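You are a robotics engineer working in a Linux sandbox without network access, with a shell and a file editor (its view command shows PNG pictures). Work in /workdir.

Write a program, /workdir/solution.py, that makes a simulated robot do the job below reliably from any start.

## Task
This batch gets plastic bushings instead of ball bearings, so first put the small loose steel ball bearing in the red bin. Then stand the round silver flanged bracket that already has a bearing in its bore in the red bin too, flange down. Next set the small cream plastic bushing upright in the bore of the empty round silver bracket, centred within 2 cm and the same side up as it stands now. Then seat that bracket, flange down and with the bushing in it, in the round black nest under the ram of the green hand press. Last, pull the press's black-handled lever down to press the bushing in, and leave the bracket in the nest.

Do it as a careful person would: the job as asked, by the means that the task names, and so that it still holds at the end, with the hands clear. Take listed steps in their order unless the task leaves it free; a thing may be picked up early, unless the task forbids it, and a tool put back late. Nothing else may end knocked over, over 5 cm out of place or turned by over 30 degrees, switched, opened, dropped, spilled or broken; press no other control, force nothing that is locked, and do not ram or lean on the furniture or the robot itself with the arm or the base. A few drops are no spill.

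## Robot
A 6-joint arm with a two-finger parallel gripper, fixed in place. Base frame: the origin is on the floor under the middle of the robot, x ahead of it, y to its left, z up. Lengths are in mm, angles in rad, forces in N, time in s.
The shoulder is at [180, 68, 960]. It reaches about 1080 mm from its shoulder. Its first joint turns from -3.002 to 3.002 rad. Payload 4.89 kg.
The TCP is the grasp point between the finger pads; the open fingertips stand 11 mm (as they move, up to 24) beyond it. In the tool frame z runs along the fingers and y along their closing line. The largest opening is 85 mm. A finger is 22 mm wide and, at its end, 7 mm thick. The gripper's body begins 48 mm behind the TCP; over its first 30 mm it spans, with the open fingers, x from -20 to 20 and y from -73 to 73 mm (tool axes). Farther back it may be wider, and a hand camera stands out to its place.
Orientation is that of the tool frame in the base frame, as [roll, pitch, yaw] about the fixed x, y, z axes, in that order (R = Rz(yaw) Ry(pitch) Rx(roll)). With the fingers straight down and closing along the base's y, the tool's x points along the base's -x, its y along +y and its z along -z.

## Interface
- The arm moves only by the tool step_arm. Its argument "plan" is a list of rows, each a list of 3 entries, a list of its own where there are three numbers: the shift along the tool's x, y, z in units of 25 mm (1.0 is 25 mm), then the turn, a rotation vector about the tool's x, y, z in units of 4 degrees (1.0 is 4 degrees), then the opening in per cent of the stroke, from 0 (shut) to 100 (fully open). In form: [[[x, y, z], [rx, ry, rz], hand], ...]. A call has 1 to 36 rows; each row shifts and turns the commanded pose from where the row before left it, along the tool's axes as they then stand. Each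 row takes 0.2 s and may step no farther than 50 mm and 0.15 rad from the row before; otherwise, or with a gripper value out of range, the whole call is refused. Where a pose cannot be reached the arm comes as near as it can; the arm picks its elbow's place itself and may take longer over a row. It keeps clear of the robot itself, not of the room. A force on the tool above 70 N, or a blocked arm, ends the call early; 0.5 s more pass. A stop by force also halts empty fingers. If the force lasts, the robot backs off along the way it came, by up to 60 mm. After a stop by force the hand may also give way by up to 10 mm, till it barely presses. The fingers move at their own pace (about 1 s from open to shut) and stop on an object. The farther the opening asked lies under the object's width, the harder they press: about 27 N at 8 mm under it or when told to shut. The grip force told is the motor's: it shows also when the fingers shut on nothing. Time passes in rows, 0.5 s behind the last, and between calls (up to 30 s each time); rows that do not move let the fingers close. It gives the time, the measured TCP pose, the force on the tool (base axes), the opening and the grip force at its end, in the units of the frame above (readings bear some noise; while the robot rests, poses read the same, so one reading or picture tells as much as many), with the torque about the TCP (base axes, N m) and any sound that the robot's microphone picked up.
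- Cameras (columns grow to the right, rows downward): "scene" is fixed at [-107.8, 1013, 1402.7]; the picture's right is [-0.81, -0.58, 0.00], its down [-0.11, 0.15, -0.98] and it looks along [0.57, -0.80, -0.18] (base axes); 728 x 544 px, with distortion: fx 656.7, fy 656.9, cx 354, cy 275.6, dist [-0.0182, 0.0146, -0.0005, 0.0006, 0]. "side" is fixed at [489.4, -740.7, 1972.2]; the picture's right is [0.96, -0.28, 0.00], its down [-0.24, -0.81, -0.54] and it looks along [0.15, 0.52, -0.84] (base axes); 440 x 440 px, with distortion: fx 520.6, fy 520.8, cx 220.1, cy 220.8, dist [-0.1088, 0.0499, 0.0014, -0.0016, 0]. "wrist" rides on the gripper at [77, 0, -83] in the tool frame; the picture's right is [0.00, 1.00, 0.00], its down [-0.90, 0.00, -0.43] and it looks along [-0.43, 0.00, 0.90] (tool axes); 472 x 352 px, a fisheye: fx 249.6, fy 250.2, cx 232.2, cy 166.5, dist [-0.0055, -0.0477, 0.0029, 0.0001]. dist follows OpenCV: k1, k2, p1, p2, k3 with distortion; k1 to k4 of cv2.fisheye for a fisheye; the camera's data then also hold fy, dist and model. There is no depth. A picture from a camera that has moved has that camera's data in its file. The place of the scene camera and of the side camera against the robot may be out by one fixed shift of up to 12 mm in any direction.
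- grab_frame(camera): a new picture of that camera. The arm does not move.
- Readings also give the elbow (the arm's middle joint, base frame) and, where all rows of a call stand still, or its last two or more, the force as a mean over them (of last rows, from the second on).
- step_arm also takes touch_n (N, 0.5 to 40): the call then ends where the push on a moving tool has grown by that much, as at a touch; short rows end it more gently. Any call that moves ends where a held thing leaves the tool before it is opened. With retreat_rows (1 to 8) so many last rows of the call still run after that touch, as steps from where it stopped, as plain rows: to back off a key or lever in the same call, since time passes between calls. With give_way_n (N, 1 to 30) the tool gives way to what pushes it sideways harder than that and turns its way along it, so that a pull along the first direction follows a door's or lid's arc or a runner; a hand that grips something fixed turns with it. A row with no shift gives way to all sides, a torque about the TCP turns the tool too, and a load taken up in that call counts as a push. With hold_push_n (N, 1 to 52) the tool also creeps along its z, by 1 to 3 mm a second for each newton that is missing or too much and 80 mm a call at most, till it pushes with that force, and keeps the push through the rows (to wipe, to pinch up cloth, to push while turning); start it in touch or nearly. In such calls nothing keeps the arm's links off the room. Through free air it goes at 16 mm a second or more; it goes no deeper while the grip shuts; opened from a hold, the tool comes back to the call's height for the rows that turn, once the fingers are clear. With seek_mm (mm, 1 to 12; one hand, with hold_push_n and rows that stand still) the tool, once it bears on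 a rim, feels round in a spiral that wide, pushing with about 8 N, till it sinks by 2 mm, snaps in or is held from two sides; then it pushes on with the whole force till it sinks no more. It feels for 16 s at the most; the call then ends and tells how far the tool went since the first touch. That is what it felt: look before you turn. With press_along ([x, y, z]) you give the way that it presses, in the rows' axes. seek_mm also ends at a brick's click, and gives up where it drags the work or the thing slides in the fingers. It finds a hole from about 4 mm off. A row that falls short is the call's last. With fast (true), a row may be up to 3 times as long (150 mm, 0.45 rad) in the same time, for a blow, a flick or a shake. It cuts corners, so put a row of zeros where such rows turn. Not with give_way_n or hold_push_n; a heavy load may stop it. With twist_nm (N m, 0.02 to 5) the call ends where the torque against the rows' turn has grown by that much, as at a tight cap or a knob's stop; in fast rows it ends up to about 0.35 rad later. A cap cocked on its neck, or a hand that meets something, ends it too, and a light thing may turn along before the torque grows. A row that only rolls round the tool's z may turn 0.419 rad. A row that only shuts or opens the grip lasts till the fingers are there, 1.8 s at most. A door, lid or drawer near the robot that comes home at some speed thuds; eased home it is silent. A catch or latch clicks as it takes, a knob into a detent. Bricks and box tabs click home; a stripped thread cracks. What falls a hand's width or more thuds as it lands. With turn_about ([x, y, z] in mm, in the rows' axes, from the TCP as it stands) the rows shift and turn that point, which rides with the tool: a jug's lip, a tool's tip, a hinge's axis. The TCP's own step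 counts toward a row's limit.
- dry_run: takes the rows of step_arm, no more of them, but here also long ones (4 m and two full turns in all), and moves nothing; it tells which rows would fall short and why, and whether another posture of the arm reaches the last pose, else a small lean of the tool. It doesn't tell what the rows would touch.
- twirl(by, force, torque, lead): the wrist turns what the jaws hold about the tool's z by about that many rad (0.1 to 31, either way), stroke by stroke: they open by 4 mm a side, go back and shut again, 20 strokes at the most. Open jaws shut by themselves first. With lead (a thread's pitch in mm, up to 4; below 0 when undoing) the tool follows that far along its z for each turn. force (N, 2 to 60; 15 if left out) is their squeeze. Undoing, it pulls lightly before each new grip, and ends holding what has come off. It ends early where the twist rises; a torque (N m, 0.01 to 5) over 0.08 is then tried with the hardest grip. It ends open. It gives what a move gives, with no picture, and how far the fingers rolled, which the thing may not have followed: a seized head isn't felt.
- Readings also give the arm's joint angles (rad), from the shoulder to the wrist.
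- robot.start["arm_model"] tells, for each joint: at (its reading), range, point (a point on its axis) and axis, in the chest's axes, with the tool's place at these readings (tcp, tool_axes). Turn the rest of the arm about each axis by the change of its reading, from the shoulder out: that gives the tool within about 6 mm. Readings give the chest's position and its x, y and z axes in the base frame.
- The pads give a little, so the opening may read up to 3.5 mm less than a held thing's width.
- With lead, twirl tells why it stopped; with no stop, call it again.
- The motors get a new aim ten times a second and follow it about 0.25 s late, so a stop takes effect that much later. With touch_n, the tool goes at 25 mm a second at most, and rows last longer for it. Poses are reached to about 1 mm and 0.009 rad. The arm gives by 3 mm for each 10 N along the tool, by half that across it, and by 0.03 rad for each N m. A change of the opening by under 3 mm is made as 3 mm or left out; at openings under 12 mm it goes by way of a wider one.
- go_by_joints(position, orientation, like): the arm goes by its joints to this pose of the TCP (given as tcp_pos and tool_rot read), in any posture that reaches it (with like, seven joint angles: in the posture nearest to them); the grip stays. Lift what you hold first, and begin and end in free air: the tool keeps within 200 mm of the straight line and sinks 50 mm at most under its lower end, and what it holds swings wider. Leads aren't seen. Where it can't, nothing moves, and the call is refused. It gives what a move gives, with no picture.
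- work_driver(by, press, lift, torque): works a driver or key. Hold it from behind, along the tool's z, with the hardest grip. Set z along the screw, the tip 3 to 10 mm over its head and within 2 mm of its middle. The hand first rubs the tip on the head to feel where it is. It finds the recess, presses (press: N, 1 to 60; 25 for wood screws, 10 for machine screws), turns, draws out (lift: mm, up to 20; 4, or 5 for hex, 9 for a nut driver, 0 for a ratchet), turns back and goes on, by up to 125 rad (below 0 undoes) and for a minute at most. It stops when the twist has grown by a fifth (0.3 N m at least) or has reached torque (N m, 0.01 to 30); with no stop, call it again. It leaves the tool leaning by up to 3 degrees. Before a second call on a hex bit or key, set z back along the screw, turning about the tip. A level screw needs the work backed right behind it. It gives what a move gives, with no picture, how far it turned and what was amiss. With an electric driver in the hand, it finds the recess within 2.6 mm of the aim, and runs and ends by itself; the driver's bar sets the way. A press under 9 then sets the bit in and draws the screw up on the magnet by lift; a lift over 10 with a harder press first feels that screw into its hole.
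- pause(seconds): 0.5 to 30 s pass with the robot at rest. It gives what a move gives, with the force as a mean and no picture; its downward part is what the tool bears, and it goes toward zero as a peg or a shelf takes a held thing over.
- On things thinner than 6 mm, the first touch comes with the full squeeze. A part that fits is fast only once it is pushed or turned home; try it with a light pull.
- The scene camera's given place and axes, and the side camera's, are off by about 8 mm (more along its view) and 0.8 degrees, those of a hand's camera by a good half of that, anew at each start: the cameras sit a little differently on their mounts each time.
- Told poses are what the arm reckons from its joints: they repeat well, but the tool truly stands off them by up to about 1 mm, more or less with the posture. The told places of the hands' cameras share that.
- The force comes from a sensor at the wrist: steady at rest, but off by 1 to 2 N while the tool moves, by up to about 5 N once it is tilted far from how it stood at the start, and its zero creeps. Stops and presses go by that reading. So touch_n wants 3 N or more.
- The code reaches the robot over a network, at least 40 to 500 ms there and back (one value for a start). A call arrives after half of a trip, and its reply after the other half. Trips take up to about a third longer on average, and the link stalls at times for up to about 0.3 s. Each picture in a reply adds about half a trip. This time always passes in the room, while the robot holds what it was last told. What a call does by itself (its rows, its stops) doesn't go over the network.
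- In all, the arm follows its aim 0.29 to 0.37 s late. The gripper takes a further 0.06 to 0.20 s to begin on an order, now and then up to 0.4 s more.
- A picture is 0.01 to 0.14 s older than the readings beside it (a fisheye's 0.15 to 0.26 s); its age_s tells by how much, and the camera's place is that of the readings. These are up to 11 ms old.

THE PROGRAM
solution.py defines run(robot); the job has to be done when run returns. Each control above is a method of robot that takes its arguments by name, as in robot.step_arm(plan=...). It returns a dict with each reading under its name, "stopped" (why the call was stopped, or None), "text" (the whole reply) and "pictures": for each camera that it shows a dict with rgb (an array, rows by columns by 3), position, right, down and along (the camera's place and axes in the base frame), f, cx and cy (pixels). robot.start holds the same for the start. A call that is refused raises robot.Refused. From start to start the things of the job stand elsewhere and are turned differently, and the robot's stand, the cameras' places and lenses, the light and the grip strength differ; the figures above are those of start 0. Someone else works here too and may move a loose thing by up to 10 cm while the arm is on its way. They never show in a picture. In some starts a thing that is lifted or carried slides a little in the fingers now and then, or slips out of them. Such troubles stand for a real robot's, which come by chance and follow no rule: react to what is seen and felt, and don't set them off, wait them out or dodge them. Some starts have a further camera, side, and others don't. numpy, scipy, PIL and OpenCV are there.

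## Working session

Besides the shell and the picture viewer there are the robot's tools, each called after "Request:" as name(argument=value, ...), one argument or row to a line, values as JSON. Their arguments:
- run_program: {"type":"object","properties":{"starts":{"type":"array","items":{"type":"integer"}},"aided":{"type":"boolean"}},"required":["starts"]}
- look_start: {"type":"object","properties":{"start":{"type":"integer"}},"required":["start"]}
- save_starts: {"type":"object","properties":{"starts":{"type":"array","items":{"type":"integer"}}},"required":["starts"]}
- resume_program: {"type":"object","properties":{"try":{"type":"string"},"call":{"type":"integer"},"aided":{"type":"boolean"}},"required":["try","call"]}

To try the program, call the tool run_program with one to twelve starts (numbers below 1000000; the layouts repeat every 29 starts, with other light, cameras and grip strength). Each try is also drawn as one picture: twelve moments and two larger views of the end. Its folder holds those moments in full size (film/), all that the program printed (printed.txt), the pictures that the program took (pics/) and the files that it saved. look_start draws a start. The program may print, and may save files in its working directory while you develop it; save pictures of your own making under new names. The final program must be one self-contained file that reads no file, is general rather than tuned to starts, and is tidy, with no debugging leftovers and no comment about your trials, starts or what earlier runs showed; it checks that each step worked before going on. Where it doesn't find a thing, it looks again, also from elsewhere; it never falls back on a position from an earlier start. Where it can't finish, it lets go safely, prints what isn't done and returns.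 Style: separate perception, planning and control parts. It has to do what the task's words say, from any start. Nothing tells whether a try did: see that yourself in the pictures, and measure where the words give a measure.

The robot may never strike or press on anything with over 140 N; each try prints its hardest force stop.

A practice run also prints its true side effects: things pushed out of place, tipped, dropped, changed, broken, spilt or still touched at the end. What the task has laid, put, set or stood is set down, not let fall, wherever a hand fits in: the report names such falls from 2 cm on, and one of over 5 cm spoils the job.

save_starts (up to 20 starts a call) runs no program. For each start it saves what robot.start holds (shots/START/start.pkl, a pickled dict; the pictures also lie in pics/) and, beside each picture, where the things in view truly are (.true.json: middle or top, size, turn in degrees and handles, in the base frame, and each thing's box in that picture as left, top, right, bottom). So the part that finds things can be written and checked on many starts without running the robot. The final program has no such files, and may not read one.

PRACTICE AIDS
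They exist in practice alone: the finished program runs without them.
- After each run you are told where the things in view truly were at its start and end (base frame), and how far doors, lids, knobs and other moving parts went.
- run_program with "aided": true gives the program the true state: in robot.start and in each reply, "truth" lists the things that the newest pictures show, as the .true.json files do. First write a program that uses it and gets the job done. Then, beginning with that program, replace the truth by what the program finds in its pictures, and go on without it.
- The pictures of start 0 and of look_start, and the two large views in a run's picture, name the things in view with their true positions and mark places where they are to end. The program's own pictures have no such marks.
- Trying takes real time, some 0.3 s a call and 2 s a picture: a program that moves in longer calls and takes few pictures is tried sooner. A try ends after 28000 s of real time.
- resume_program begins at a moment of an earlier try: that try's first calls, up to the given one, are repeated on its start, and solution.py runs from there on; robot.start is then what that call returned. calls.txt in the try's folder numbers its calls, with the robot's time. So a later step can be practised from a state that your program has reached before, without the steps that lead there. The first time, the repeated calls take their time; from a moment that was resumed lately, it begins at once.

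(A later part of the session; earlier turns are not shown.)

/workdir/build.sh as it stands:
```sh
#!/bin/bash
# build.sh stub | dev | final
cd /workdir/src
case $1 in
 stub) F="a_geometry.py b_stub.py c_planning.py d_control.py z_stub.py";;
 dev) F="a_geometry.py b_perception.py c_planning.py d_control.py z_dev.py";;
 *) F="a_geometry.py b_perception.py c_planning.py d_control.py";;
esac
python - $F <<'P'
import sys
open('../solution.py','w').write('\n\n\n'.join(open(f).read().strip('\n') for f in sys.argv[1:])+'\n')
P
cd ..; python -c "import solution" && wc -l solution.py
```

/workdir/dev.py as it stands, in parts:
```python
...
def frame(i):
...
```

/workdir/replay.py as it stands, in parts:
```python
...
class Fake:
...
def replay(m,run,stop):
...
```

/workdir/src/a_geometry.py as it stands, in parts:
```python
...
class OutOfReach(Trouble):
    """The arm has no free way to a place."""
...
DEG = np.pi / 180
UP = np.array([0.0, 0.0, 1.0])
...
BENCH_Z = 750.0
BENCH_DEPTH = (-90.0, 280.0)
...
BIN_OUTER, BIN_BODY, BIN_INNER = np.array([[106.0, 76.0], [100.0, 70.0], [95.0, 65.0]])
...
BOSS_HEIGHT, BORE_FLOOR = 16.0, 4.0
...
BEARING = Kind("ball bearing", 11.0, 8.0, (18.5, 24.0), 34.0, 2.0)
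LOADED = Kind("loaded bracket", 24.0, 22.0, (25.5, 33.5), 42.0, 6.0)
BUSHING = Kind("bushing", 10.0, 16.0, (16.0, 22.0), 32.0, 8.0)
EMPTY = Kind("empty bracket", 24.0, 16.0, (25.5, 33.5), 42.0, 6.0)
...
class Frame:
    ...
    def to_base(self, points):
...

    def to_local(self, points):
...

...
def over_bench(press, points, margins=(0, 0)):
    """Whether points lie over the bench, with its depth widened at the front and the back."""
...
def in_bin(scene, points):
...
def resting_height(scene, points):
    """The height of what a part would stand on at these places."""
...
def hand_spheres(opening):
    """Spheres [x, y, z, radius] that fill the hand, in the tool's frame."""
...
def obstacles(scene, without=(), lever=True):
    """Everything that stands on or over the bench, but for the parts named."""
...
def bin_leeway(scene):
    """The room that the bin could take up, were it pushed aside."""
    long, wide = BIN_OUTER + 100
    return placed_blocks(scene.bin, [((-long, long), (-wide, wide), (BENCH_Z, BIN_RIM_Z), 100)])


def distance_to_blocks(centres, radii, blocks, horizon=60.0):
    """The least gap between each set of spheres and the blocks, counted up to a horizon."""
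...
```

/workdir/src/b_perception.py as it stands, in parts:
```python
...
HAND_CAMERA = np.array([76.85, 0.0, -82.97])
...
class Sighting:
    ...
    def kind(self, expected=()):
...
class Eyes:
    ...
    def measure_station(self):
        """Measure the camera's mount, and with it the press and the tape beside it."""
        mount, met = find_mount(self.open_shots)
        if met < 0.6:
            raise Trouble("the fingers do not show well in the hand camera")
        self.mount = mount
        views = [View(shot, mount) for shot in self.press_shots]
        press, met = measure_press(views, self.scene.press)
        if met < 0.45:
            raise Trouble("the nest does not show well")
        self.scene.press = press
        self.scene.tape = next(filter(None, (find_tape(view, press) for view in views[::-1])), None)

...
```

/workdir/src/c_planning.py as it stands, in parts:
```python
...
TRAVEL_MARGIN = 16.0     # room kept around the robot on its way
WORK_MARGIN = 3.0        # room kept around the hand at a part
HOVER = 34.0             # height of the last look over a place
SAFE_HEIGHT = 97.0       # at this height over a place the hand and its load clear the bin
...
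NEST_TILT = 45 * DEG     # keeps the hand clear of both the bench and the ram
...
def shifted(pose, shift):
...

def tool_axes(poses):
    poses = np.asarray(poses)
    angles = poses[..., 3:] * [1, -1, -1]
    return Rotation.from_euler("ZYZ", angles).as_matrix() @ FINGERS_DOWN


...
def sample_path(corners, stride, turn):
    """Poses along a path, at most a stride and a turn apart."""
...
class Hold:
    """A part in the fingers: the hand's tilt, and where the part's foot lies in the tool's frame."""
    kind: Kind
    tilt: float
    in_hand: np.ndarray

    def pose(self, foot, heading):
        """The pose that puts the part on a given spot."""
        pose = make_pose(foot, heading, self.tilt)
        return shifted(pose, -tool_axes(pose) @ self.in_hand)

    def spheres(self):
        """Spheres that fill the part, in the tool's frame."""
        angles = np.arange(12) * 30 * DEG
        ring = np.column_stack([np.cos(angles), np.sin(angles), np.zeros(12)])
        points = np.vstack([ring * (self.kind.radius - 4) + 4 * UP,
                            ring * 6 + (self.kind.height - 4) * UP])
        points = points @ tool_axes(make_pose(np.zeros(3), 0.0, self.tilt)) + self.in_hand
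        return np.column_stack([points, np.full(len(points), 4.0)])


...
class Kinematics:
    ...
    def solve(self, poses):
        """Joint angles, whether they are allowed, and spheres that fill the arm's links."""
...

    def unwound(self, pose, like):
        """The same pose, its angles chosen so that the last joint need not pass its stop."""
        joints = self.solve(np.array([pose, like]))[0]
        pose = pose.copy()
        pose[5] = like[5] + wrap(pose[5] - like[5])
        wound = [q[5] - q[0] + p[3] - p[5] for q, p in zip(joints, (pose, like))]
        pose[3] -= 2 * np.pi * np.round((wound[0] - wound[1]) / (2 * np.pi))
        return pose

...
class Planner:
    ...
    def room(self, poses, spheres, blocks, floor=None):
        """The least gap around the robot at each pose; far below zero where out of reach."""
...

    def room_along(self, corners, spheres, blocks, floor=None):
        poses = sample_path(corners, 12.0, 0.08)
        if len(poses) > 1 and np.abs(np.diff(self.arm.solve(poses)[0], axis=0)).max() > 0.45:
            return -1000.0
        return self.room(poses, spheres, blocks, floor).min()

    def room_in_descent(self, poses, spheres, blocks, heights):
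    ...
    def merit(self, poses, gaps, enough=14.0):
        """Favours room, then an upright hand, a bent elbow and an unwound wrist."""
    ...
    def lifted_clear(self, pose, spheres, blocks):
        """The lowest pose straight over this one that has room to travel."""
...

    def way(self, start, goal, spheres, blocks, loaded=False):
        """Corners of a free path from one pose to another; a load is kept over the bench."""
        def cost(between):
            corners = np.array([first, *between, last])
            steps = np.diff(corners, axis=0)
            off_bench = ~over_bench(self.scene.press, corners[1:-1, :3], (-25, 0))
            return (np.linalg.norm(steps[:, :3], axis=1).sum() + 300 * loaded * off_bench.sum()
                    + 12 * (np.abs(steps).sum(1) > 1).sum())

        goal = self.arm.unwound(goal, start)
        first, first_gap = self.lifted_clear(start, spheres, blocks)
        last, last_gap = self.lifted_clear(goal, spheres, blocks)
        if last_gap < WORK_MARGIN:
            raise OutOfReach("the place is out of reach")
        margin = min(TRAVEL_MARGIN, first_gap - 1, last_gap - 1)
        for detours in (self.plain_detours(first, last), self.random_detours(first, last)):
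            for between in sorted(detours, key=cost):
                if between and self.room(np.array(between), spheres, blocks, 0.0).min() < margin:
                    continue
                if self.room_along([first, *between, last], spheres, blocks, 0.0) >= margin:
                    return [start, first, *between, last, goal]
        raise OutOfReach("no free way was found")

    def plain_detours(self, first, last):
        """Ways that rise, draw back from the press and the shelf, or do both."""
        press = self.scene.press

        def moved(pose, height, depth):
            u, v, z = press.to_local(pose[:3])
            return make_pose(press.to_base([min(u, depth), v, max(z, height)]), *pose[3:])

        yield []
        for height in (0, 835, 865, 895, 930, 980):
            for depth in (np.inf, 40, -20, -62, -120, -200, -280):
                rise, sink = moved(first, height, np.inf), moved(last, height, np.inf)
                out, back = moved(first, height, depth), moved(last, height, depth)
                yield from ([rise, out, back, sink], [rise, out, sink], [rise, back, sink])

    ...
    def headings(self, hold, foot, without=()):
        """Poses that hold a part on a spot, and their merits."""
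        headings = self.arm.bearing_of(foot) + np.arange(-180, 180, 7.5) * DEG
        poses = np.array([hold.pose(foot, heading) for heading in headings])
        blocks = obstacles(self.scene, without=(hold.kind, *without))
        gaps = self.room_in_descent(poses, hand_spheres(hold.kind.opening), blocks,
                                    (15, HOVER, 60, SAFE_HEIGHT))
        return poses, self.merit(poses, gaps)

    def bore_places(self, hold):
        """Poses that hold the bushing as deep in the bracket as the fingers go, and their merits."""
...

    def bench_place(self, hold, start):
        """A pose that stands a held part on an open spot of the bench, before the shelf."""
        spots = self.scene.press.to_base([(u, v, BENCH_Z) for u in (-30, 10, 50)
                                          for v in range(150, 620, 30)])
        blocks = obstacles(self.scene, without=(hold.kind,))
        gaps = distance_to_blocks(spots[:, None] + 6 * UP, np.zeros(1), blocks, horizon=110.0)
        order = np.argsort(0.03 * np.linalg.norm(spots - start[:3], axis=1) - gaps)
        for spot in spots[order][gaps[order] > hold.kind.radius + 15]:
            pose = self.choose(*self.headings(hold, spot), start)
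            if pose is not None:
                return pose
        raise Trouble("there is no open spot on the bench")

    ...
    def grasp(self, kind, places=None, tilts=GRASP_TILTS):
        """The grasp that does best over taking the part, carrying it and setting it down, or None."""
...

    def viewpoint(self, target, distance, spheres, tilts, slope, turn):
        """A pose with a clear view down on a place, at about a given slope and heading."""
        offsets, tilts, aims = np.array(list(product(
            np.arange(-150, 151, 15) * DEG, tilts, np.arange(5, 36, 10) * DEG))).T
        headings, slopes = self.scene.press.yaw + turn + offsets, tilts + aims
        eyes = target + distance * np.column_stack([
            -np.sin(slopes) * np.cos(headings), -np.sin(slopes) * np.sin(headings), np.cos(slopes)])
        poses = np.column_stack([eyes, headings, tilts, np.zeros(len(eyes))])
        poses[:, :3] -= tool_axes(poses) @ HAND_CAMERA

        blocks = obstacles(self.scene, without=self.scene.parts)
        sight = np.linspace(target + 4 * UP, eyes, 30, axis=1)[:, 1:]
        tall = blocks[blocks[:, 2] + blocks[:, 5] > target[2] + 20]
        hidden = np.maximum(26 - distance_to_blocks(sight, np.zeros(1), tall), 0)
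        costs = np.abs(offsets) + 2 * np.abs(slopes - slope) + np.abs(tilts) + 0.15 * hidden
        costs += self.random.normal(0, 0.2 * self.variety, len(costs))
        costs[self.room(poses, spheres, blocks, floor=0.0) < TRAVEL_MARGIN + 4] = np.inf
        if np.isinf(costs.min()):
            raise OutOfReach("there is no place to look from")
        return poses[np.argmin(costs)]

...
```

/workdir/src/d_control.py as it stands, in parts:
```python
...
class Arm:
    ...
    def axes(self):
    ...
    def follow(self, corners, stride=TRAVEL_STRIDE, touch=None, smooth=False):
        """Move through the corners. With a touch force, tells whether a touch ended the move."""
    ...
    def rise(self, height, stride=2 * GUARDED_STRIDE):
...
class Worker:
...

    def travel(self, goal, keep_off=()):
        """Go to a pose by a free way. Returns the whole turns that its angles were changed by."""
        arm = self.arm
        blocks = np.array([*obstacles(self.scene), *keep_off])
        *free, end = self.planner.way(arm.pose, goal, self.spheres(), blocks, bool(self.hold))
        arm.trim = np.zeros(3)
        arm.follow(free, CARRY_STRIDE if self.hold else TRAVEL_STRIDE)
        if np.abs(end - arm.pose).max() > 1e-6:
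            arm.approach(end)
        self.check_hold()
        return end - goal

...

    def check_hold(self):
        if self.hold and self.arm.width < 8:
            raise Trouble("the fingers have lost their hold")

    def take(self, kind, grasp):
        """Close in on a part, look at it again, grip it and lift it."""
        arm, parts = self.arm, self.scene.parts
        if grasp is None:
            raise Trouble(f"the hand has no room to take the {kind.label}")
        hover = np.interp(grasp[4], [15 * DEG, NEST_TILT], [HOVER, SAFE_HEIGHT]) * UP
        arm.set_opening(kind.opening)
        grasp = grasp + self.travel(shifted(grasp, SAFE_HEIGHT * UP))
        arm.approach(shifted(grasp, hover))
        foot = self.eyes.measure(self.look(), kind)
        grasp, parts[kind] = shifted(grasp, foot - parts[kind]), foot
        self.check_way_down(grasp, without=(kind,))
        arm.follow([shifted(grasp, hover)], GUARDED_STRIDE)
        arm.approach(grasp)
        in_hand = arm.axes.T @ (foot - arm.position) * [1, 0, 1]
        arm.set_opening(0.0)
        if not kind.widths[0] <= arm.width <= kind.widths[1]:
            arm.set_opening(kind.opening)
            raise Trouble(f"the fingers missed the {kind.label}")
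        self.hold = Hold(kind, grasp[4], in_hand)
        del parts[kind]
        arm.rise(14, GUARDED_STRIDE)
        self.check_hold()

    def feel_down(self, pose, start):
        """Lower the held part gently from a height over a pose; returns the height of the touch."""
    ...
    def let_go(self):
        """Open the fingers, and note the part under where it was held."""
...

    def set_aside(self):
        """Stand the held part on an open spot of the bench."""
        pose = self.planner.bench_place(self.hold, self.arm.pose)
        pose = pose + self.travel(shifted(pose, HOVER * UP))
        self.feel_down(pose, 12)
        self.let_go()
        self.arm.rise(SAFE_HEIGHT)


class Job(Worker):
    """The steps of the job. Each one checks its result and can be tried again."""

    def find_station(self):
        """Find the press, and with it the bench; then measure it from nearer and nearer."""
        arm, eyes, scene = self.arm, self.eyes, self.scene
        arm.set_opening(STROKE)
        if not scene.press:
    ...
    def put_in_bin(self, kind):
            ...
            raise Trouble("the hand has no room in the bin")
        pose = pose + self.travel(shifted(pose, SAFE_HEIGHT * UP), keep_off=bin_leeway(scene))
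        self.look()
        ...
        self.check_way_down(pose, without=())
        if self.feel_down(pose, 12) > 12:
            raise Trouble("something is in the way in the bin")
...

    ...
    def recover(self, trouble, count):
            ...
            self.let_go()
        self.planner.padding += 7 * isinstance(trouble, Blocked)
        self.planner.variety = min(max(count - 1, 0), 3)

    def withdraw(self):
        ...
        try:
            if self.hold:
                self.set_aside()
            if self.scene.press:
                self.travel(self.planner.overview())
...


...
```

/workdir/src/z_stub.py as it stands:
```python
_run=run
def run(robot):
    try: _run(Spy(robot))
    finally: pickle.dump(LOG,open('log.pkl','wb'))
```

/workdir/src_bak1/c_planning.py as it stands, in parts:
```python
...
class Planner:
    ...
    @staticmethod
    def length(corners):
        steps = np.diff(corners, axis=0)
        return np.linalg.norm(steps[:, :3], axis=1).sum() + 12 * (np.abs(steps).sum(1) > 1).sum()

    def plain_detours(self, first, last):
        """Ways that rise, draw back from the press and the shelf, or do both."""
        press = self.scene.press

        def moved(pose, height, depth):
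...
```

View /workdir/v/a.png

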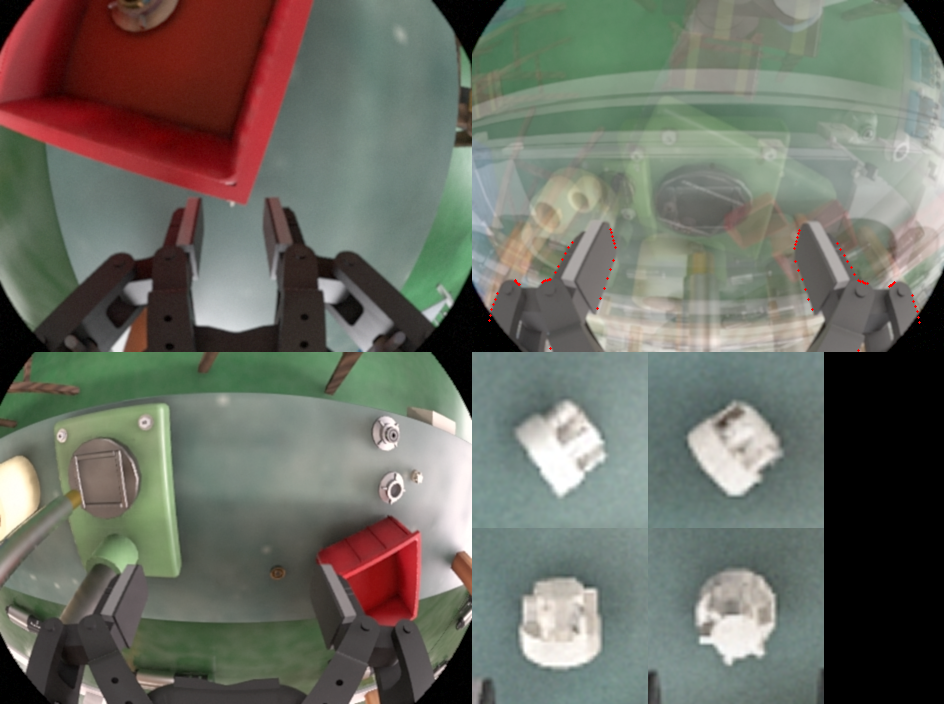

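```bash
cd /workdir; cp -r src src_bak2; cat > ed.py <<'E'
A,B,C,D,Z='src/a_geometry.py','src/b_perception.py','src/c_planning.py','src/d_control.py','src/z_dev.py'
def sub(f,a,b):
    s=open(f).read(); assert s.count(a)==1,(f,a,s.count(a)); open(f,'w').write(s.replace(a,b))
def between(f,a,b,new):
    """replace from the start of a up to (not including) b"""
    s=open(f).read(); assert s.count(a)==1,(f,a,s.count(a)); i=s.index(a); j=s.index(b,i+1); open(f,'w').write(s[:i]+new+s[j:])
E
python - <<'E'
from ed import *
between(C,'    def way(self, start','    def plain_detours','''    def way(self, start, goal, spheres, loaded=False):
        """Corners of a free path from one pose to another; a load is kept low and over the bench."""
        blocks, goal = obstacles(self.scene), self.arm.unwound(goal, start)
        ends = [self.lifted_clear(pose, spheres, blocks) for pose in (start, goal)]
        (first, _), (last, last_gap) = ends
        if last_gap < WORK_MARGIN:
            raise OutOfReach("the place is out of reach")

        def cost(corners):
            steps = np.diff(corners, axis=0)
            off_bench = ~over_bench(self.scene.press, corners[:, :3], (-25, 0))
            return (np.linalg.norm(steps[:, :3], axis=1).sum() + 300 * loaded * off_bench.sum()
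                    + 12 * (np.abs(steps).sum(1) > 1).sum())

        def roomy(poses):
            """Near an end that is tight, less room will do."""
            near = [gap - 1 + 0.12 * np.linalg.norm(poses[:, :3] - end[:3], axis=1)
                    for end, gap in ends]
            margins = np.minimum(np.minimum(*near), TRAVEL_MARGIN)
            return (self.room(poses, spheres, blocks, floor=0.0) >= margins).all()

        beginnings = [self.low_leg(first, last, spheres, blocks), []] if loaded else [[]]
        for detours, beginning in product((self.plain_detours, self.random_detours), beginnings):
            *head, fork = first, *beginning
            for corners in sorted((np.array([*head, fork, *between, last])
                                   for between in detours(fork, last)), key=cost):
                if roomy(corners):
                    poses = sample_path(corners, 12.0, 0.08)
                    if self.arm.is_smooth(poses) and roomy(poses):
                        return [start, *corners, goal]
        raise OutOfReach("no free way was found")

    def low_leg(self, first, last, spheres, blocks):
        """A level stretch toward a higher pose, as far as there is room, and the rise after it."""
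        low = np.linspace(first, last, 30)
        high = low.copy()
        low[:, 2], high[:, 2] = first[2], max(first[2], last[2])
        gaps = self.room(low, spheres, np.vstack([blocks, bin_leeway(self.scene)]), floor=0.0)
        free = np.logical_and.accumulate(gaps >= TRAVEL_MARGIN)
        free &= self.room(high, spheres, blocks) >= TRAVEL_MARGIN
        end = np.flatnonzero(free).max(initial=0)
        return [low[end], high[end]]

''')
sub(C,'''        if len(poses) > 1 and np.abs(np.diff(self.arm.solve(poses)[0], axis=0)).max() > 0.45:
            return -1000.0
        return self.room(poses, spheres, blocks, floor).min()
''','''        return self.room(poses, spheres, blocks).min() if self.arm.is_smooth(poses) else -1000.0
''')
sub(C,"def room_along(self, corners, spheres, blocks, floor=None):","def room_along(self, corners, spheres, blocks):")
sub(C,'''    def unwound(self, pose, like):''','''    def is_smooth(self, poses):
        """Whether no joint jumps between poses that follow each other closely."""
        return np.abs(np.diff(self.solve(poses)[0], axis=0)).max(initial=0) <= 0.45

    def unwound(self, pose, like):''')
sub(C,'''def tool_axes(poses):''','''def hover_height(tilt):
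    """The height of the last look over a part; a leaning hand looks from higher up."""
    return np.interp(tilt, [15 * DEG, NEST_TILT], [HOVER, SAFE_HEIGHT])


def tool_axes(poses):''')
sub(C,'''                                    (15, HOVER, 60, SAFE_HEIGHT))
        return poses, self.merit(poses, gaps)
''','''                                    (15, HOVER, 60, SAFE_HEIGHT))
        eyes = poses[:, :3] + hover_height(hold.tilt) * UP + tool_axes(poses) @ HAND_CAMERA
        return poses, self.merit(poses, gaps) - self.hidden(foot, eyes, hold.kind.radius + 2)
''')
sub(C,'''        blocks = obstacles(self.scene, without=self.scene.parts)
        sight = np.linspace(target + 4 * UP, eyes, 30, axis=1)[:, 1:]
        tall = blocks[blocks[:, 2] + blocks[:, 5] > target[2] + 20]
        hidden = np.maximum(26 - distance_to_blocks(sight, np.zeros(1), tall), 0)
        costs = np.abs(offsets) + 2 * np.abs(slopes - slope) + np.abs(tilts) + 0.15 * hidden
''','''        blocks = obstacles(self.scene, without=self.scene.parts)
        costs = np.abs(offsets) + 2 * np.abs(slopes - slope) + np.abs(tilts)
        costs += 0.15 * self.hidden(target, eyes, 26)
''')
sub(C,'''    def viewpoint(self,''','''    def hidden(self, target, eyes, radius):
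        """How far tall things reach into the view of a round place, from each of some eyes."""
        blocks = obstacles(self.scene, without=self.scene.parts)
        tall = blocks[blocks[:, 2] + blocks[:, 5] > target[2] + 20]
        sight = np.linspace(target + 4 * UP, eyes, 30, axis=1)[:, 1:]
        return np.maximum(radius - distance_to_blocks(sight, np.zeros(1), tall), 0)

    def viewpoint(self,''')
sub(C,'''    tilt: float
    in_hand: np.ndarray
''','''    tilt: float
    in_hand: np.ndarray
    width: float = 0.0
''')
sub(C,'''"""A part in the fingers: the hand's tilt, and where the part's foot lies in the tool's frame."""''','''"""A held part: the hand's tilt, the part's foot in the tool's frame, and the opening."""''')
between(C,'    def bench_place(self','        spots = self.scene.press.to_base([(u, v, BENCH_Z) for u in (-30','''    def place_below(self, hold, start):
        """The pose that stands a held part right under where it is, if there is room."""
        foot = start[:3] + tool_axes(start) @ hold.in_hand
        pose = shifted(start, (resting_height(self.scene, foot) - foot[2]) * UP)
        spheres = np.vstack([hand_spheres(hold.kind.opening), hold.spheres()])
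        gap = self.room_along([start, pose], spheres, obstacles(self.scene))
        return pose if gap > 1 and over_bench(self.scene.press, foot, (-25, 0)) else None

    def bench_place(self, hold, start):
        """A pose that stands a held part on an open spot of the bench, before the shelf."""
''')
# control
between(D,'    def travel(self','        arm.trim = np.zeros(3)\n        arm.follow(free','''    def travel(self, goal):
        """Go to a pose by a free way. Returns the whole turns that its angles were changed by."""
        arm = self.arm
        *free, end = self.planner.way(arm.pose, goal, self.spheres(), bool(self.hold))
''')
sub(D,", keep_off=bin_leeway(scene))",")")
sub(D,"hover = np.interp(grasp[4], [15 * DEG, NEST_TILT], [HOVER, SAFE_HEIGHT]) * UP","hover = hover_height(grasp[4]) * UP")
sub(D,'''    def check_hold(self):
        if self.hold and self.arm.width < 8:
''','''    def hold_lost(self):
        return self.hold and self.arm.width < self.hold.width - 4

    def check_hold(self):
        if self.hold_lost():
''')
sub(D,"Hold(kind, grasp[4], in_hand)","Hold(kind, grasp[4], in_hand, arm.width)")
between(D,'    def set_aside(self','class Job','''    def set_aside(self, pose=None):
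        """Stand the held part on an open spot of the bench, or at a pose right below."""
        if pose is None:
            pose = self.planner.bench_place(self.hold, self.arm.pose)
            pose = pose + self.travel(shifted(pose, HOVER * UP))
        self.feel_down(pose, 12)
        self.let_go()
        self.arm.rise(SAFE_HEIGHT)

    def tend_slipped_part(self):
        """Open the fingers if the part has left them; if they still have its top, set it down."""
        arm, hold = self.arm, self.hold
        if self.hold_lost() and arm.width < 8:
            self.let_go()
        elif self.hold_lost():
            hold.width = arm.width
            hold.in_hand -= arm.axes.T @ ((BOSS_HEIGHT - hold.kind.tip_height) * UP)
            self.set_aside(self.planner.place_below(hold, arm.pose))


''')
sub(D,'''        if self.hold and self.arm.width < 8:
            self.let_go()
        self.planner.padding +=''','''        self.planner.padding +=''')
sub(D,'''        try:
            if self.hold:
                self.set_aside()''','''        try:
            self.tend_slipped_part()
            if self.hold:
                self.set_aside()''')
sub(D,'''        try:
            step()
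''','''        try:
            job.tend_slipped_part()
            step()
''')
sub(D,"if self.feel_down(pose, 12) > 12:","if self.feel_down(pose, 12) > 20:")
sub(B,"if met < 0.6:","if met < 0.5:")
sub(A,'''    long, wide = BIN_OUTER + 100
''','''    long, wide = BIN_OUTER + 100
''')
sub(A,'(25.5, 33.5), 42.0, 6.0)\nBUSHING','(25.5, 33.5), 42.0, 5.3)\nBUSHING')
E
cat t_plan.py
```

```text
import dev,time,sys,pickle
for f in ('a_geometry','b_perception','c_planning'): exec(compile(open(f'src/{f}.py').read(),f,'exec'))
np.set_printoptions(suppress=True,precision=2,linewidth=170)
def scene_of(i):
    T=dev.truth(i); R,o=dev.frame(i); s=Scene(); s.press=Frame(o[0],o[1],np.arctan2(R[1,0],R[0,0]))
    b=T['red reject bin']; s.bin=Frame(*b['centre'][:2],b['yaw']*DEG); s.tape=Frame(*s.press.to_base([30,-200 if i%29==16 else -170,0])[:2],0)
    for k,n in zip(KINDS,('ball bearing','loaded bearing bracket','drive coupling','bearing bracket')): s.parts[k]=np.array([*T[n]['centre'][:2],750.])
    return s
if __name__=='__main__':
    for i in eval(sys.argv[1]):
        t0=time.time(); st=dev.load(i); s=scene_of(i); P=Planner(Kinematics(st),s); cur=make_pose(st['tcp_pos'],0); out=[]; TL=np.array([0,15,30,45])*DEG
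        def d(p,k):
            if p is None: raise Trouble('no grasp '+k.label)
            return '(t%d g%d)'%(round(p[4]/DEG),P.room(p,hand_spheres(k.opening),obstacles(s,(k,EMPTY) if k is BUSHING else (k,)))[0])
        def go(p,h=None,extra=(),o=42):
            global cur
            sp=np.vstack([hand_spheres(28),h.spheres()]) if h else hand_spheres(o)
            w=P.way(cur,p,sp,np.array([*obstacles(s),*extra]),bool(h)); L=np.linalg.norm(np.diff(w,axis=0)[:,:3],axis=1).sum()-np.linalg.norm(cur[:3]-p[:3])
            if h: out.append('w%d^%d'%(L,np.array(w)[:,2].max()-750)+('!OFF' if not over_bench(s.press,np.array(w)[2:-1,:3],(-10,0)).all() else ''))
            elif L>200: out.append('e%d'%L)
            cur=w[-1]
        def see(p,dist,slope,turn=0,o=42):
            v=P.viewpoint(p,dist,hand_spheres(o),TL,slope*DEG,turn*DEG); go(v,o=o); e=v[:3]+tool_axes(v)@HAND_CAMERA-p; sl=np.arccos(e[2]/dist)/DEG
            if abs(sl-slope)>16: out.append('s%d/%d'%(sl,slope))
        try:
            go(P.overview(),o=85); N=s.press.to_base([0,0,NEST_Z]); see(N,270,40,o=85); see(N,270,35,-60,o=85)
            for p,t in P.lookouts()[:3]: see(p,330,20,o=85)
            for k in KINDS: see(s.parts[k],205,15,o=85)
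            for k in (BEARING,LOADED):
                g=P.grasp(k,P.bin_places); out.append(d(g,k)); go(shifted(g,SAFE_HEIGHT*UP)); cur=shifted(cur,(14-SAFE_HEIGHT)*UP); h=Hold(k,g[4],tool_axes(g).T@(s.parts.pop(k)-g[:3])); out+=["OFFMID"]*bool(np.linalg.norm(h.in_hand-planned_hold(k,g[4],0).in_hand)>1)
                p=P.choose(*P.bin_places(h),cur); go(shifted(p,SAFE_HEIGHT*UP),h,bin_leeway(s)); s.parts[k]=p[:3]+tool_axes(p)@h.in_hand; out.append(d(p,k)); see(s.parts[k],205,15)
            k=BUSHING; g=P.grasp(k,P.bore_places); out.append(d(g,k)); go(shifted(g,SAFE_HEIGHT*UP)); cur=shifted(cur,(14-SAFE_HEIGHT)*UP); h=Hold(k,g[4],tool_axes(g).T@(s.parts.pop(k)-g[:3])); out+=["OFFMID"]*bool(np.linalg.norm(h.in_hand-planned_hold(k,g[4],0).in_hand)>1)
            p=P.choose(*P.bore_places(h),cur); out.append(d(p,k)); go(shifted(p,HOVER*UP),h); s.parts[FITTED]=s.parts.pop(EMPTY)
            k=FITTED; g=P.grasp(k,tilts=[NEST_TILT]); out.append(d(g,k)); go(shifted(g,SAFE_HEIGHT*UP)); cur=shifted(cur,(14-SAFE_HEIGHT)*UP); h=Hold(k,g[4],tool_axes(g).T@(s.parts.pop(k)-g[:3])); out+=["OFFMID"]*bool(np.linalg.norm(h.in_hand-planned_hold(k,g[4],0).in_hand)>1)
            a=P.nest_approach(h); go(a[0],h); out.append('nest h%d g%d'%(wrap(a[1][3]-s.press.yaw)/DEG,P.room_along([a[0],shifted(a[1],NEST_HOVER*UP)],hand_spheres(42),obstacles(s)))); cur=a[2]+cur-a[0]; see(N,260,40)
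            g=P.lever_grip(); arc=P.lever_arc(np.linspace(0,LEVER_TRAVEL,11),*g); go(backed_off(arc[0],75),o=56); see(N,260,40,o=56); go(P.overview())
        except Trouble as e: out.append('TROUBLE '+str(e))
        print(i,' '.join(out),'%.0fs'%(time.time()-t0),flush=True)
```

```bash
cd /workdir; python - <<'E'
from ed import *
sub('t_plan.py',"w=P.way(cur,p,sp,np.array([*obstacles(s),*extra]),bool(h));","w=P.way(cur,p,sp,bool(h));")
sub('t_plan.py',"out.append('w%d^%d'%(L,np.array(w)[:,2].max()-750)","out.append('w%d^%d_%d'%(L,np.array(w)[:,2].max()-750,np.linalg.norm((w[2]-w[1])[:2]))")
E
(python t_plan.py "range(0,15)" > /tmp/p1.txt & python t_plan.py "range(15,29)" > /tmp/p2.txt; wait); cat /tmp/p1.txt /tmp/p2.txt
```

```text
0 (t0 g17) w67^126_0 (t0 g14) (t0 g32) w75^129_75 (t0 g16) (t0 g40) (t0 g60) w26^73_0 (t45 g23) w46^95_0 nest h-40 g10 5s
1 (t0 g14) w64^126_0 (t0 g14) (t15 g14) w353^131_0 (t15 g18) (t8 g60) (t8 g22) w25^75_0 (t45 g23) w123^95_0 nest h-40 g10 5s
2 (t0 g58) w77^126_135 (t0 g14) (t8 g52) w67^130_0 (t8 g15) (t0 g24) (t0 g60) w23^73_0 (t45 g23) w48^95_0 nest h-40 g10 5s
3 s39/15 (t0 g60) w72^126_44 (t0 g14) (t15 g35) w75^131_34 (t15 g18) (t8 g58) (t8 g23) w74^75_0 (t45 g23) w47^95_159 nest h-40 g10 5s
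4 (t0 g15) w73^126_28 (t0 g14) (t0 g37) w76^129_51 (t0 g16) (t15 g37) (t15 g21) w26^75_0 (t45 g15) w41^95_0 nest h-40 g10 4s
5 (t0 g16) w106^126_0 (t0 g14) (t8 g34) w71^130_0 (t8 g17) (t0 g60) (t0 g16) w26^73_89 (t45 g17) w146^145_0 nest h-40 g10 5s
6 s44/15 (t0 g26) w72^126_44 (t0 g14) (t22 g7) w73^131_29 (t22 g15) (t0 g16) (t0 g60) w23^73_41 (t45 g23) w41^95_92 nest h-40 g10 5s
7 (t0 g35) w66^126_0 (t0 g14) (t0 g60) w75^129_11 (t0 g16) (t8 g12) (t8 g27) w130^127_373 (t45 g23) w46^95_0 nest h-40 g10 4s
8 (t0 g33) w74^126_89 (t0 g14) (t15 g59) w71^131_0 (t15 g16) (t0 g60) (t0 g60) w25^73_95 (t45 g23) w47^95_0 nest h-40 g10 5s
9 (t0 g32) w70^126_0 (t0 g14) (t8 g33) w184^130_0 (t8 g15) (t0 g41) (t0 g21) w23^73_0 (t45 g23) w45^95_0 nest h-40 g10 5s
10 (t0 g15) w67^126_0 (t0 g14) (t0 g14) w74^129_42 (t0 g16) (t0 g17) (t0 g60) w80^73_0 (t45 g23) w43^95_0 nest h-40 g10 5s
11 s35/15 (t8 g23) w64^127_0 (t8 g14) (t22 g14) w68^131_0 (t22 g16) (t0 g40) (t0 g60) w24^73_0 (t45 g23) w48^95_368 nest h-40 g10 5s
12 s35/15 (t0 g41) w68^126_0 (t0 g14) (t22 g21) w69^131_0 (t22 g15) (t0 g60) (t0 g14) w67^73_44 (t45 g15) w37^95_0 nest h-40 g10 5s
13 (t8 g15) w69^127_0 (t8 g16) (t0 g43) w63^129_0 (t0 g16) (t0 g22) (t0 g45) w25^73_0 (t45 g23) w48^95_0 nest h-40 g10 5s
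14 (t0 g17) w75^126_34 (t0 g14) (t15 g29) w76^131_72 (t15 g18) (t0 g14) (t0 g60) w25^73_0 (t45 g23) w44^95_148 nest h-40 g10 5s
15 (t8 g13) w318^168_156!OFF (t8 g16) (t0 g52) w71^129_0 (t0 g16) (t0 g24) (t0 g60) w22^73_0 (t45 g23) w39^95_0 nest h-59 g9 7s
16 (t0 g29) w68^126_0 (t0 g14) (t8 g9) e276 w408^130_0!OFF (t8 g13) (t0 g60) (t0 g33) w25^73_45 (t45 g23) w46^95_0 nest h-40 g10 6s
17 s35/15 s39/15 (t0 g6) w102^126_0 (t0 g14) (t-22 g13) w68^131_0 (t-22 g13) e324 (t0 g14) (t0 g60) w0^73_348 (t45 g23) w45^95_175 nest h-40 g10 5s
18 (t8 g60) w72^127_0 (t8 g12) (t8 g13) OFFMID w142^151_0 (t8 g7) (t0 g60) (t0 g60) w26^73_156 (t45 g23) w45^95_0 nest h-40 g10 6s
19 (t8 g60) w73^127_38 (t8 g14) (t15 g12) w97^131_0 (t15 g14) (t15 g60) (t15 g43) w26^75_17 (t45 g23) w46^95_0 nest h-40 g10 5s
20 (t0 g32) w61^126_0 (t0 g14) (t0 g27) w72^129_0 (t0 g16) (t0 g40) (t0 g15) w21^73_0 (t45 g19) w68^115_0 nest h-40 g10 5s
21 (t-15 g7) w56^128_0 (t-15 g17) (t0 g20) w64^129_0 (t0 g16) (t0 g60) (t0 g40) w79^73_0 (t45 g23) w45^95_0 nest h-40 g10 5s
22 (t15 g49) w72^128_0 (t15 g14) (t0 g40) w62^129_0 (t0 g16) (t0 g60) (t0 g60) w21^73_8 (t45 g23) w45^95_163 nest h-40 g10 4s
23 s35/15 (t0 g39) w73^126_9 (t0 g14) (t8 g12) w64^130_0 (t8 g18) (t8 g15) (t8 g28) w100^75_0 (t45 g23) w42^95_0 nest h-40 g10 5s
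24 (t0 g14) w60^126_0 (t0 g14) (t-8 g40) w68^130_0 (t-8 g18) (t0 g60) (t0 g60) w25^73_96 (t45 g23) w48^95_13 nest h-40 g10 6s
25 s50/15 (t15 g6) OFFMID w72^128_0 (t15 g15) (t-22 g9) e369 w515^131_0 (t-22 g13) e313 (t0 g60) (t0 g58) w25^73_70 (t45 g23) w47^95_0 nest h-40 g10 5s
26 (t0 g25) w71^126_23 (t0 g14) (t0 g59) w68^129_0 (t0 g16) (t0 g48) (t0 g60) w24^73_0 (t45 g23) w48^95_324 nest h-40 g10 4s
27 (t15 g38) w70^128_22 (t15 g11) (t-22 g60) w67^131_0 (t-22 g20) e433 s35/15 (t0 g60) (t0 g60) w22^73_23 (t45 g23) w47^95_122 nest h-40 g10 6s
28 (t0 g27) w61^126_0 (t0 g14) (t15 g13) w179^131_0 (t15 g16) s35/15 (t0 g60) (t0 g24) w23^73_0 (t45 g23) w47^95_0 nest h-40 g10 5s
```

```bash
cd /workdir; python - <<'E'
from ed import *
between(C,'        def cost(corners):','        def roomy(poses)','''        def length(corners):
            steps = np.diff(corners, axis=0)
            return np.linalg.norm(steps[:, :3], axis=1).sum() + 12 * (np.abs(steps).sum(1) > 1).sum()

        def overhang(corners):
            return (BENCH_DEPTH[0] + 25 - self.scene.press.to_local(corners[:, :3])[:, 0]).max()

''')
between(C,'        beginnings = [self.low_leg','        raise OutOfReach("no free way','''        heads = [[first, *self.low_leg(first, last, spheres, blocks)]] * loaded + [[first]]
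        limits = [max(overhang(np.array([first, last])), 0)] * loaded + [np.inf]
        for limit, detours, head in product(limits, (self.plain_detours, self.random_detours), heads):
            ways = [np.array([*head, *between, last]) for between in detours(head[-1], last)]
            for corners in sorted(ways, key=length):
                if overhang(corners) <= limit + 1 and roomy(corners):
                    poses = sample_path(corners, 12.0, 0.08)
                    if self.arm.is_smooth(poses) and roomy(poses):
                        return [start, *corners, goal]
''')
sub(C,'''        gaps = self.room(low, spheres, np.vstack([blocks, bin_leeway(self.scene)]), floor=0.0)
        free = np.logical_and.accumulate(gaps >= TRAVEL_MARGIN)
''','''        leeway = bin_leeway(self.scene) if in_bin(self.scene, last[:3]) else []
        gaps = self.room(low, spheres, [*blocks, *leeway], floor=0.0)
        free = np.logical_and.accumulate(gaps >= TRAVEL_MARGIN)
''')
E
(python t_plan.py "range(0,15)" > /tmp/p1.txt & python t_plan.py "range(15,29)" > /tmp/p2.txt; wait); cat /tmp/p1.txt /tmp/p2.txt | sed 's/(t[-0-9]* g[0-9]*) //g'
```

```text
0 w67^126_0 w75^129_75 w26^73_65 w46^95_223 nest h-40 g10 5s
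1 w64^126_0 w353^131_0 w25^75_110 w115^95_41 nest h-40 g10 6s
2 w77^126_135 w67^130_0 w23^73_43 w48^95_352 nest h-40 g10 6s
3 s39/15 w72^126_44 w75^131_34 w47^75_47 w47^95_159 nest h-40 g10 5s
4 w73^126_28 w76^129_51 w26^75_289 w41^95_26 nest h-40 g10 5s
5 w106^126_0 w71^130_0 w26^73_214 w146^145_0 nest h-40 g10 6s
6 s44/15 w72^126_44 w73^131_29 w23^73_41 w41^95_92 nest h-40 g10 5s
7 w66^126_0 w75^129_11 w130^127_373 w46^95_146 nest h-40 g10 5s
8 w74^126_89 w71^131_0 w25^73_124 w47^95_225 nest h-40 g10 5s
9 w70^126_0 w184^130_0 w23^73_38 w45^95_159 nest h-40 g10 5s
10 w67^126_0 w74^129_42 w80^73_0 w43^95_111 nest h-40 g10 4s
11 s35/15 w64^127_0 w68^131_0 w24^73_67 w48^95_368 nest h-40 g10 5s
12 s35/15 w68^126_0 w69^131_0 w68^73_177 w37^95_58 nest h-40 g10 5s
13 w69^127_0 w63^129_0 w25^73_44 w48^95_337 nest h-40 g10 5s
14 w75^126_34 w76^131_72 w25^73_145 w44^95_148 nest h-40 g10 5s
15 w318^168_156!OFF w71^129_0 w22^73_25 w39^95_82 nest h-59 g9 7s
16 w68^126_0 e276 w366^130_0!OFF w25^73_101 w46^95_203 nest h-40 g10 9s
17 s35/15 s39/15 w102^126_0 w68^131_0 e324 w0^73_348 w45^95_175 nest h-40 g10 5s
18 w72^127_0 OFFMID w142^151_0 w26^73_179 w45^95_181 nest h-40 g10 7s
19 w73^127_38 w97^131_0 w26^75_205 w46^95_191 nest h-40 g10 5s
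20 w61^126_0 w72^129_0 w21^73_12 w87^115_307 nest h-40 g10 5s
21 w56^128_0 w64^129_0 w70^73_96 w45^95_151 nest h-40 g10 5s
22 w72^128_0 w62^129_0 w21^73_18 w45^95_163 nest h-40 g10 5s
23 s35/15 w73^126_9 w64^130_0 w100^75_0 w42^95_59 nest h-40 g10 5s
24 w60^126_0 w68^130_0 w25^73_96 w48^95_343 nest h-40 g10 5s
25 s50/15 OFFMID w72^128_0 e369 w515^131_0 e313 w25^73_107 w47^95_243 nest h-40 g10 5s
26 w71^126_23 w68^129_0 w24^73_64 w48^95_324 nest h-40 g10 5s
27 w70^128_22 w67^131_0 e433 s35/15 w22^73_23 w47^95_277 nest h-40 g10 6s
28 w61^126_0 w179^131_0 s35/15 w23^73_49 w47^95_237 nest h-40 g10 5s
```

```bash
cd /workdir; python - <<'E'
s=open('t_plan.py').read().replace("            cur=w[-1]","            if h and '!OFF' in out[-1]: W=np.array(w); print(np.c_[s.press.to_local(W[:,:3]),(W[:,3:]-[s.press.yaw,0,0])/DEG],P.arm.solve(W)[0],s.press.to_local(P.arm.base),s.press.to_local(s.bin.origin))\n            cur=w[-1]")
open('/tmp/tp.py','w').write(s)
E
cp /tmp/tp.py t_tmp.py; python t_tmp.py "[15,16]"
```

```text
[[ 197.69   79.    790.99 -128.26    8.      0.  ]
 [ 197.69   79.    798.99 -128.26    8.      0.  ]
 [ 305.9   191.69  907.03 -148.29    8.      0.  ]
 [ 156.86  115.1   918.77 -105.16    8.      0.  ]
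 [ 190.64  245.84  877.99 -125.      8.      0.  ]
 [ 190.64  245.84  877.99 -125.      8.      0.  ]] [[1.31 1.16 0.69 1.89 1.7  1.19]
 [1.31 1.15 0.68 1.88 1.7  1.19]
 [1.49 1.11 0.46 1.55 1.71 1.72]
 [1.28 0.85 0.96 1.91 1.67 0.75]
 [1.42 0.72 1.29 2.05 1.7  1.24]
 [1.42 0.72 1.29 2.05 1.7  1.24]] [-332.27  787.79  960.  ] [190.92 277.19   0.  ]
15 (t8 g13) w318^168_156!OFF (t8 g16) (t0 g52) w71^129_0 (t0 g16) (t0 g24) (t0 g60) w22^73_25 (t45 g23) w39^95_82 nest h-59 g9 7s
[[ -47.08 -107.58  793.78   81.82    8.      0.  ]
 [ -47.08 -107.58  833.78   81.82    8.      0.  ]
 [ -47.08 -107.58  833.78   81.82    8.      0.  ]
 [ -47.08 -107.58  880.78   81.82    8.      0.  ]
 [ -47.08 -107.58  880.78   81.82    8.      0.  ]
 [-120.   -107.58  880.78   81.82    8.      0.  ]
 [-120.    210.5   880.78   17.      8.      0.  ]
 [ 154.74  210.5   880.78   17.      8.      0.  ]
 [ 154.74  210.5   880.78   17.      8.      0.  ]
 [ 154.74  210.5   880.78   17.      8.      0.  ]] [[-0.85  1.18  0.6   1.68  1.46 -2.28]
 [-0.85  1.15  0.55  1.61  1.46 -2.28]
 [-0.85  1.15  0.55  1.61  1.46 -2.28]
 [-0.85  1.13  0.47  1.51  1.46 -2.28]
 [-0.85  1.13  0.47  1.51  1.46 -2.28]
 [-0.92  0.92  0.87  1.69  1.47 -2.35]
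 [-0.6   0.46  1.73  2.28  1.46 -0.89]
 [-0.42  1.12  0.54  1.77  1.48 -0.71]
 [-0.42  1.12  0.54  1.77  1.48 -0.71]
 [-0.42  1.12  0.54  1.77  1.48 -0.71]] [-730.   430.1  960.1] [127. 190.   0.]
16 (t0 g29) w68^126_0 (t0 g14) (t8 g9) e276 w366^130_0!OFF (t8 g13) (t0 g60) (t0 g33) w25^73_101 (t45 g23) w46^95_203 nest h-40 g10 8s
```

```bash
cd /workdir; python - <<'E'
from ed import *
sub(C,"gap - 1 + 0.12 *","gap - 1 + 0.05 *")
sub(C,'''            return (BENCH_DEPTH[0] + 25 - self.scene.press.to_local(corners[:, :3])[:, 0]).max()
''','''            depths = self.scene.press.to_local(corners[:, :3])[:, 0]
            return max(BENCH_DEPTH[0] + 25 - depths.min(), depths.max() - BENCH_DEPTH[1] + 25, 0)
''')
sub(C,"limits = [max(overhang(np.array([first, last])), 0)] * loaded","limits = [overhang(np.array([first, last]))] * loaded")
E
(python t_plan.py "range(0,15)" > /tmp/p1.txt & python t_plan.py "range(15,29)" > /tmp/p2.txt; wait); cat /tmp/p1.txt /tmp/p2.txt | sed 's/(t[-0-9]* g[0-9]*) //g' | grep -E "OFF |TROUBLE|w[2-9][0-9][0-9]|^15"; ./build.sh dev
```

```text
1 w64^126_0 w353^131_0 w25^75_110 w115^95_41 nest h-40 g10 6s
15 w287^167_20!OFF w71^129_0 w22^73_25 w39^95_82 nest h-59 g9 8s
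16 w68^126_0 e276 w366^130_0!OFF w25^73_101 w46^95_203 nest h-40 g10 8s
25 s50/15 OFFMID w72^128_0 e369 w515^131_0 e313 w25^73_107 w47^95_243 nest h-40 g10 5s
1785 solution.py
```

```bash
cd /workdir; python - <<'E'
s=open('t_tmp.py').read().replace("            if h and '!OFF' in out[-1]: W=np.array(w);","            if h and '!OFF' in out[-1]: W=np.array(w); B=obstacles(s); print(P.room(W,sp,B,0.)); f=W[1].copy(); f[2]=W[-1,2]; print(P.room(sample_path([W[1],f,W[-1]],12,.08),sp,B,0.));")
open('t_tmp.py','w').write(s)
E
python t_tmp.py "[15]"
```

```text
[14.   14.72 23.5  16.74 41.83 41.83]
[14.72 15.4  14.59 14.51 14.44 14.37 14.3  14.25 25.39 36.51 35.89 29.45 26.26 26.   26.   26.   26.01 27.08 29.72 33.61 37.46 41.83]
[[ 197.69   79.    790.99 -128.26    8.      0.  ]
 [ 197.69   79.    798.99 -128.26    8.      0.  ]
 [ 187.53   96.48  917.01 -109.14    8.      0.  ]
 [ 321.34  259.26  868.16 -113.78    8.      0.  ]
 [ 190.64  245.84  877.99 -125.      8.      0.  ]
 [ 190.64  245.84  877.99 -125.      8.      0.  ]] [[1.31 1.16 0.69 1.89 1.7  1.19]
 [1.31 1.15 0.68 1.88 1.7  1.19]
 [1.3  0.96 0.75 1.81 1.68 0.85]
 [1.55 0.94 0.9  1.9  1.7  1.18]
 [1.42 0.72 1.29 2.05 1.7  1.24]
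 [1.42 0.72 1.29 2.05 1.7  1.24]] [-332.27  787.79  960.  ] [190.92 277.19   0.  ]
15 (t8 g13) w287^167_20!OFF (t8 g16) (t0 g52) w71^129_0 (t0 g16) (t0 g24) (t0 g60) w22^73_25 (t45 g23) w39^95_82 nest h-59 g9 7s
```

```bash
cd /workdir; python - <<'E'
from ed import *
sub(C,'''        (first, _), (last, last_gap) = ends
''','''        (first, first_gap), (last, last_gap) = ends
''')
sub(C,'''            margins = np.minimum(np.minimum(*near), TRAVEL_MARGIN)
''','''            usual = np.clip(min(first_gap, last_gap) - 2, 10, TRAVEL_MARGIN)
            margins = np.minimum(np.minimum(*near), usual)
''')
E
(python t_plan.py "range(0,15)" > /tmp/p1.txt & python t_plan.py "range(15,29)" > /tmp/p2.txt; wait); cat /tmp/p1.txt /tmp/p2.txt | sed 's/(t[-0-9]* g[0-9]*) //g' | grep -E "OFF |TROUBLE|w[2-9][0-9][0-9]|^15"; ./build.sh dev; cp solution.py runs/sol_013.py
```

```text
1 w64^126_0 w353^131_0 w25^75_110 w115^95_41 nest h-40 g10 6s
15 w65^127_0 w71^129_0 w22^73_25 w39^95_82 nest h-59 g9 6s
16 w68^126_0 e276 w366^130_0!OFF w25^73_101 w46^95_203 nest h-40 g10 8s
25 s50/15 OFFMID w72^128_0 e369 w515^131_0 e313 w25^73_107 w47^95_243 nest h-40 g10 5s
1786 solution.py
```

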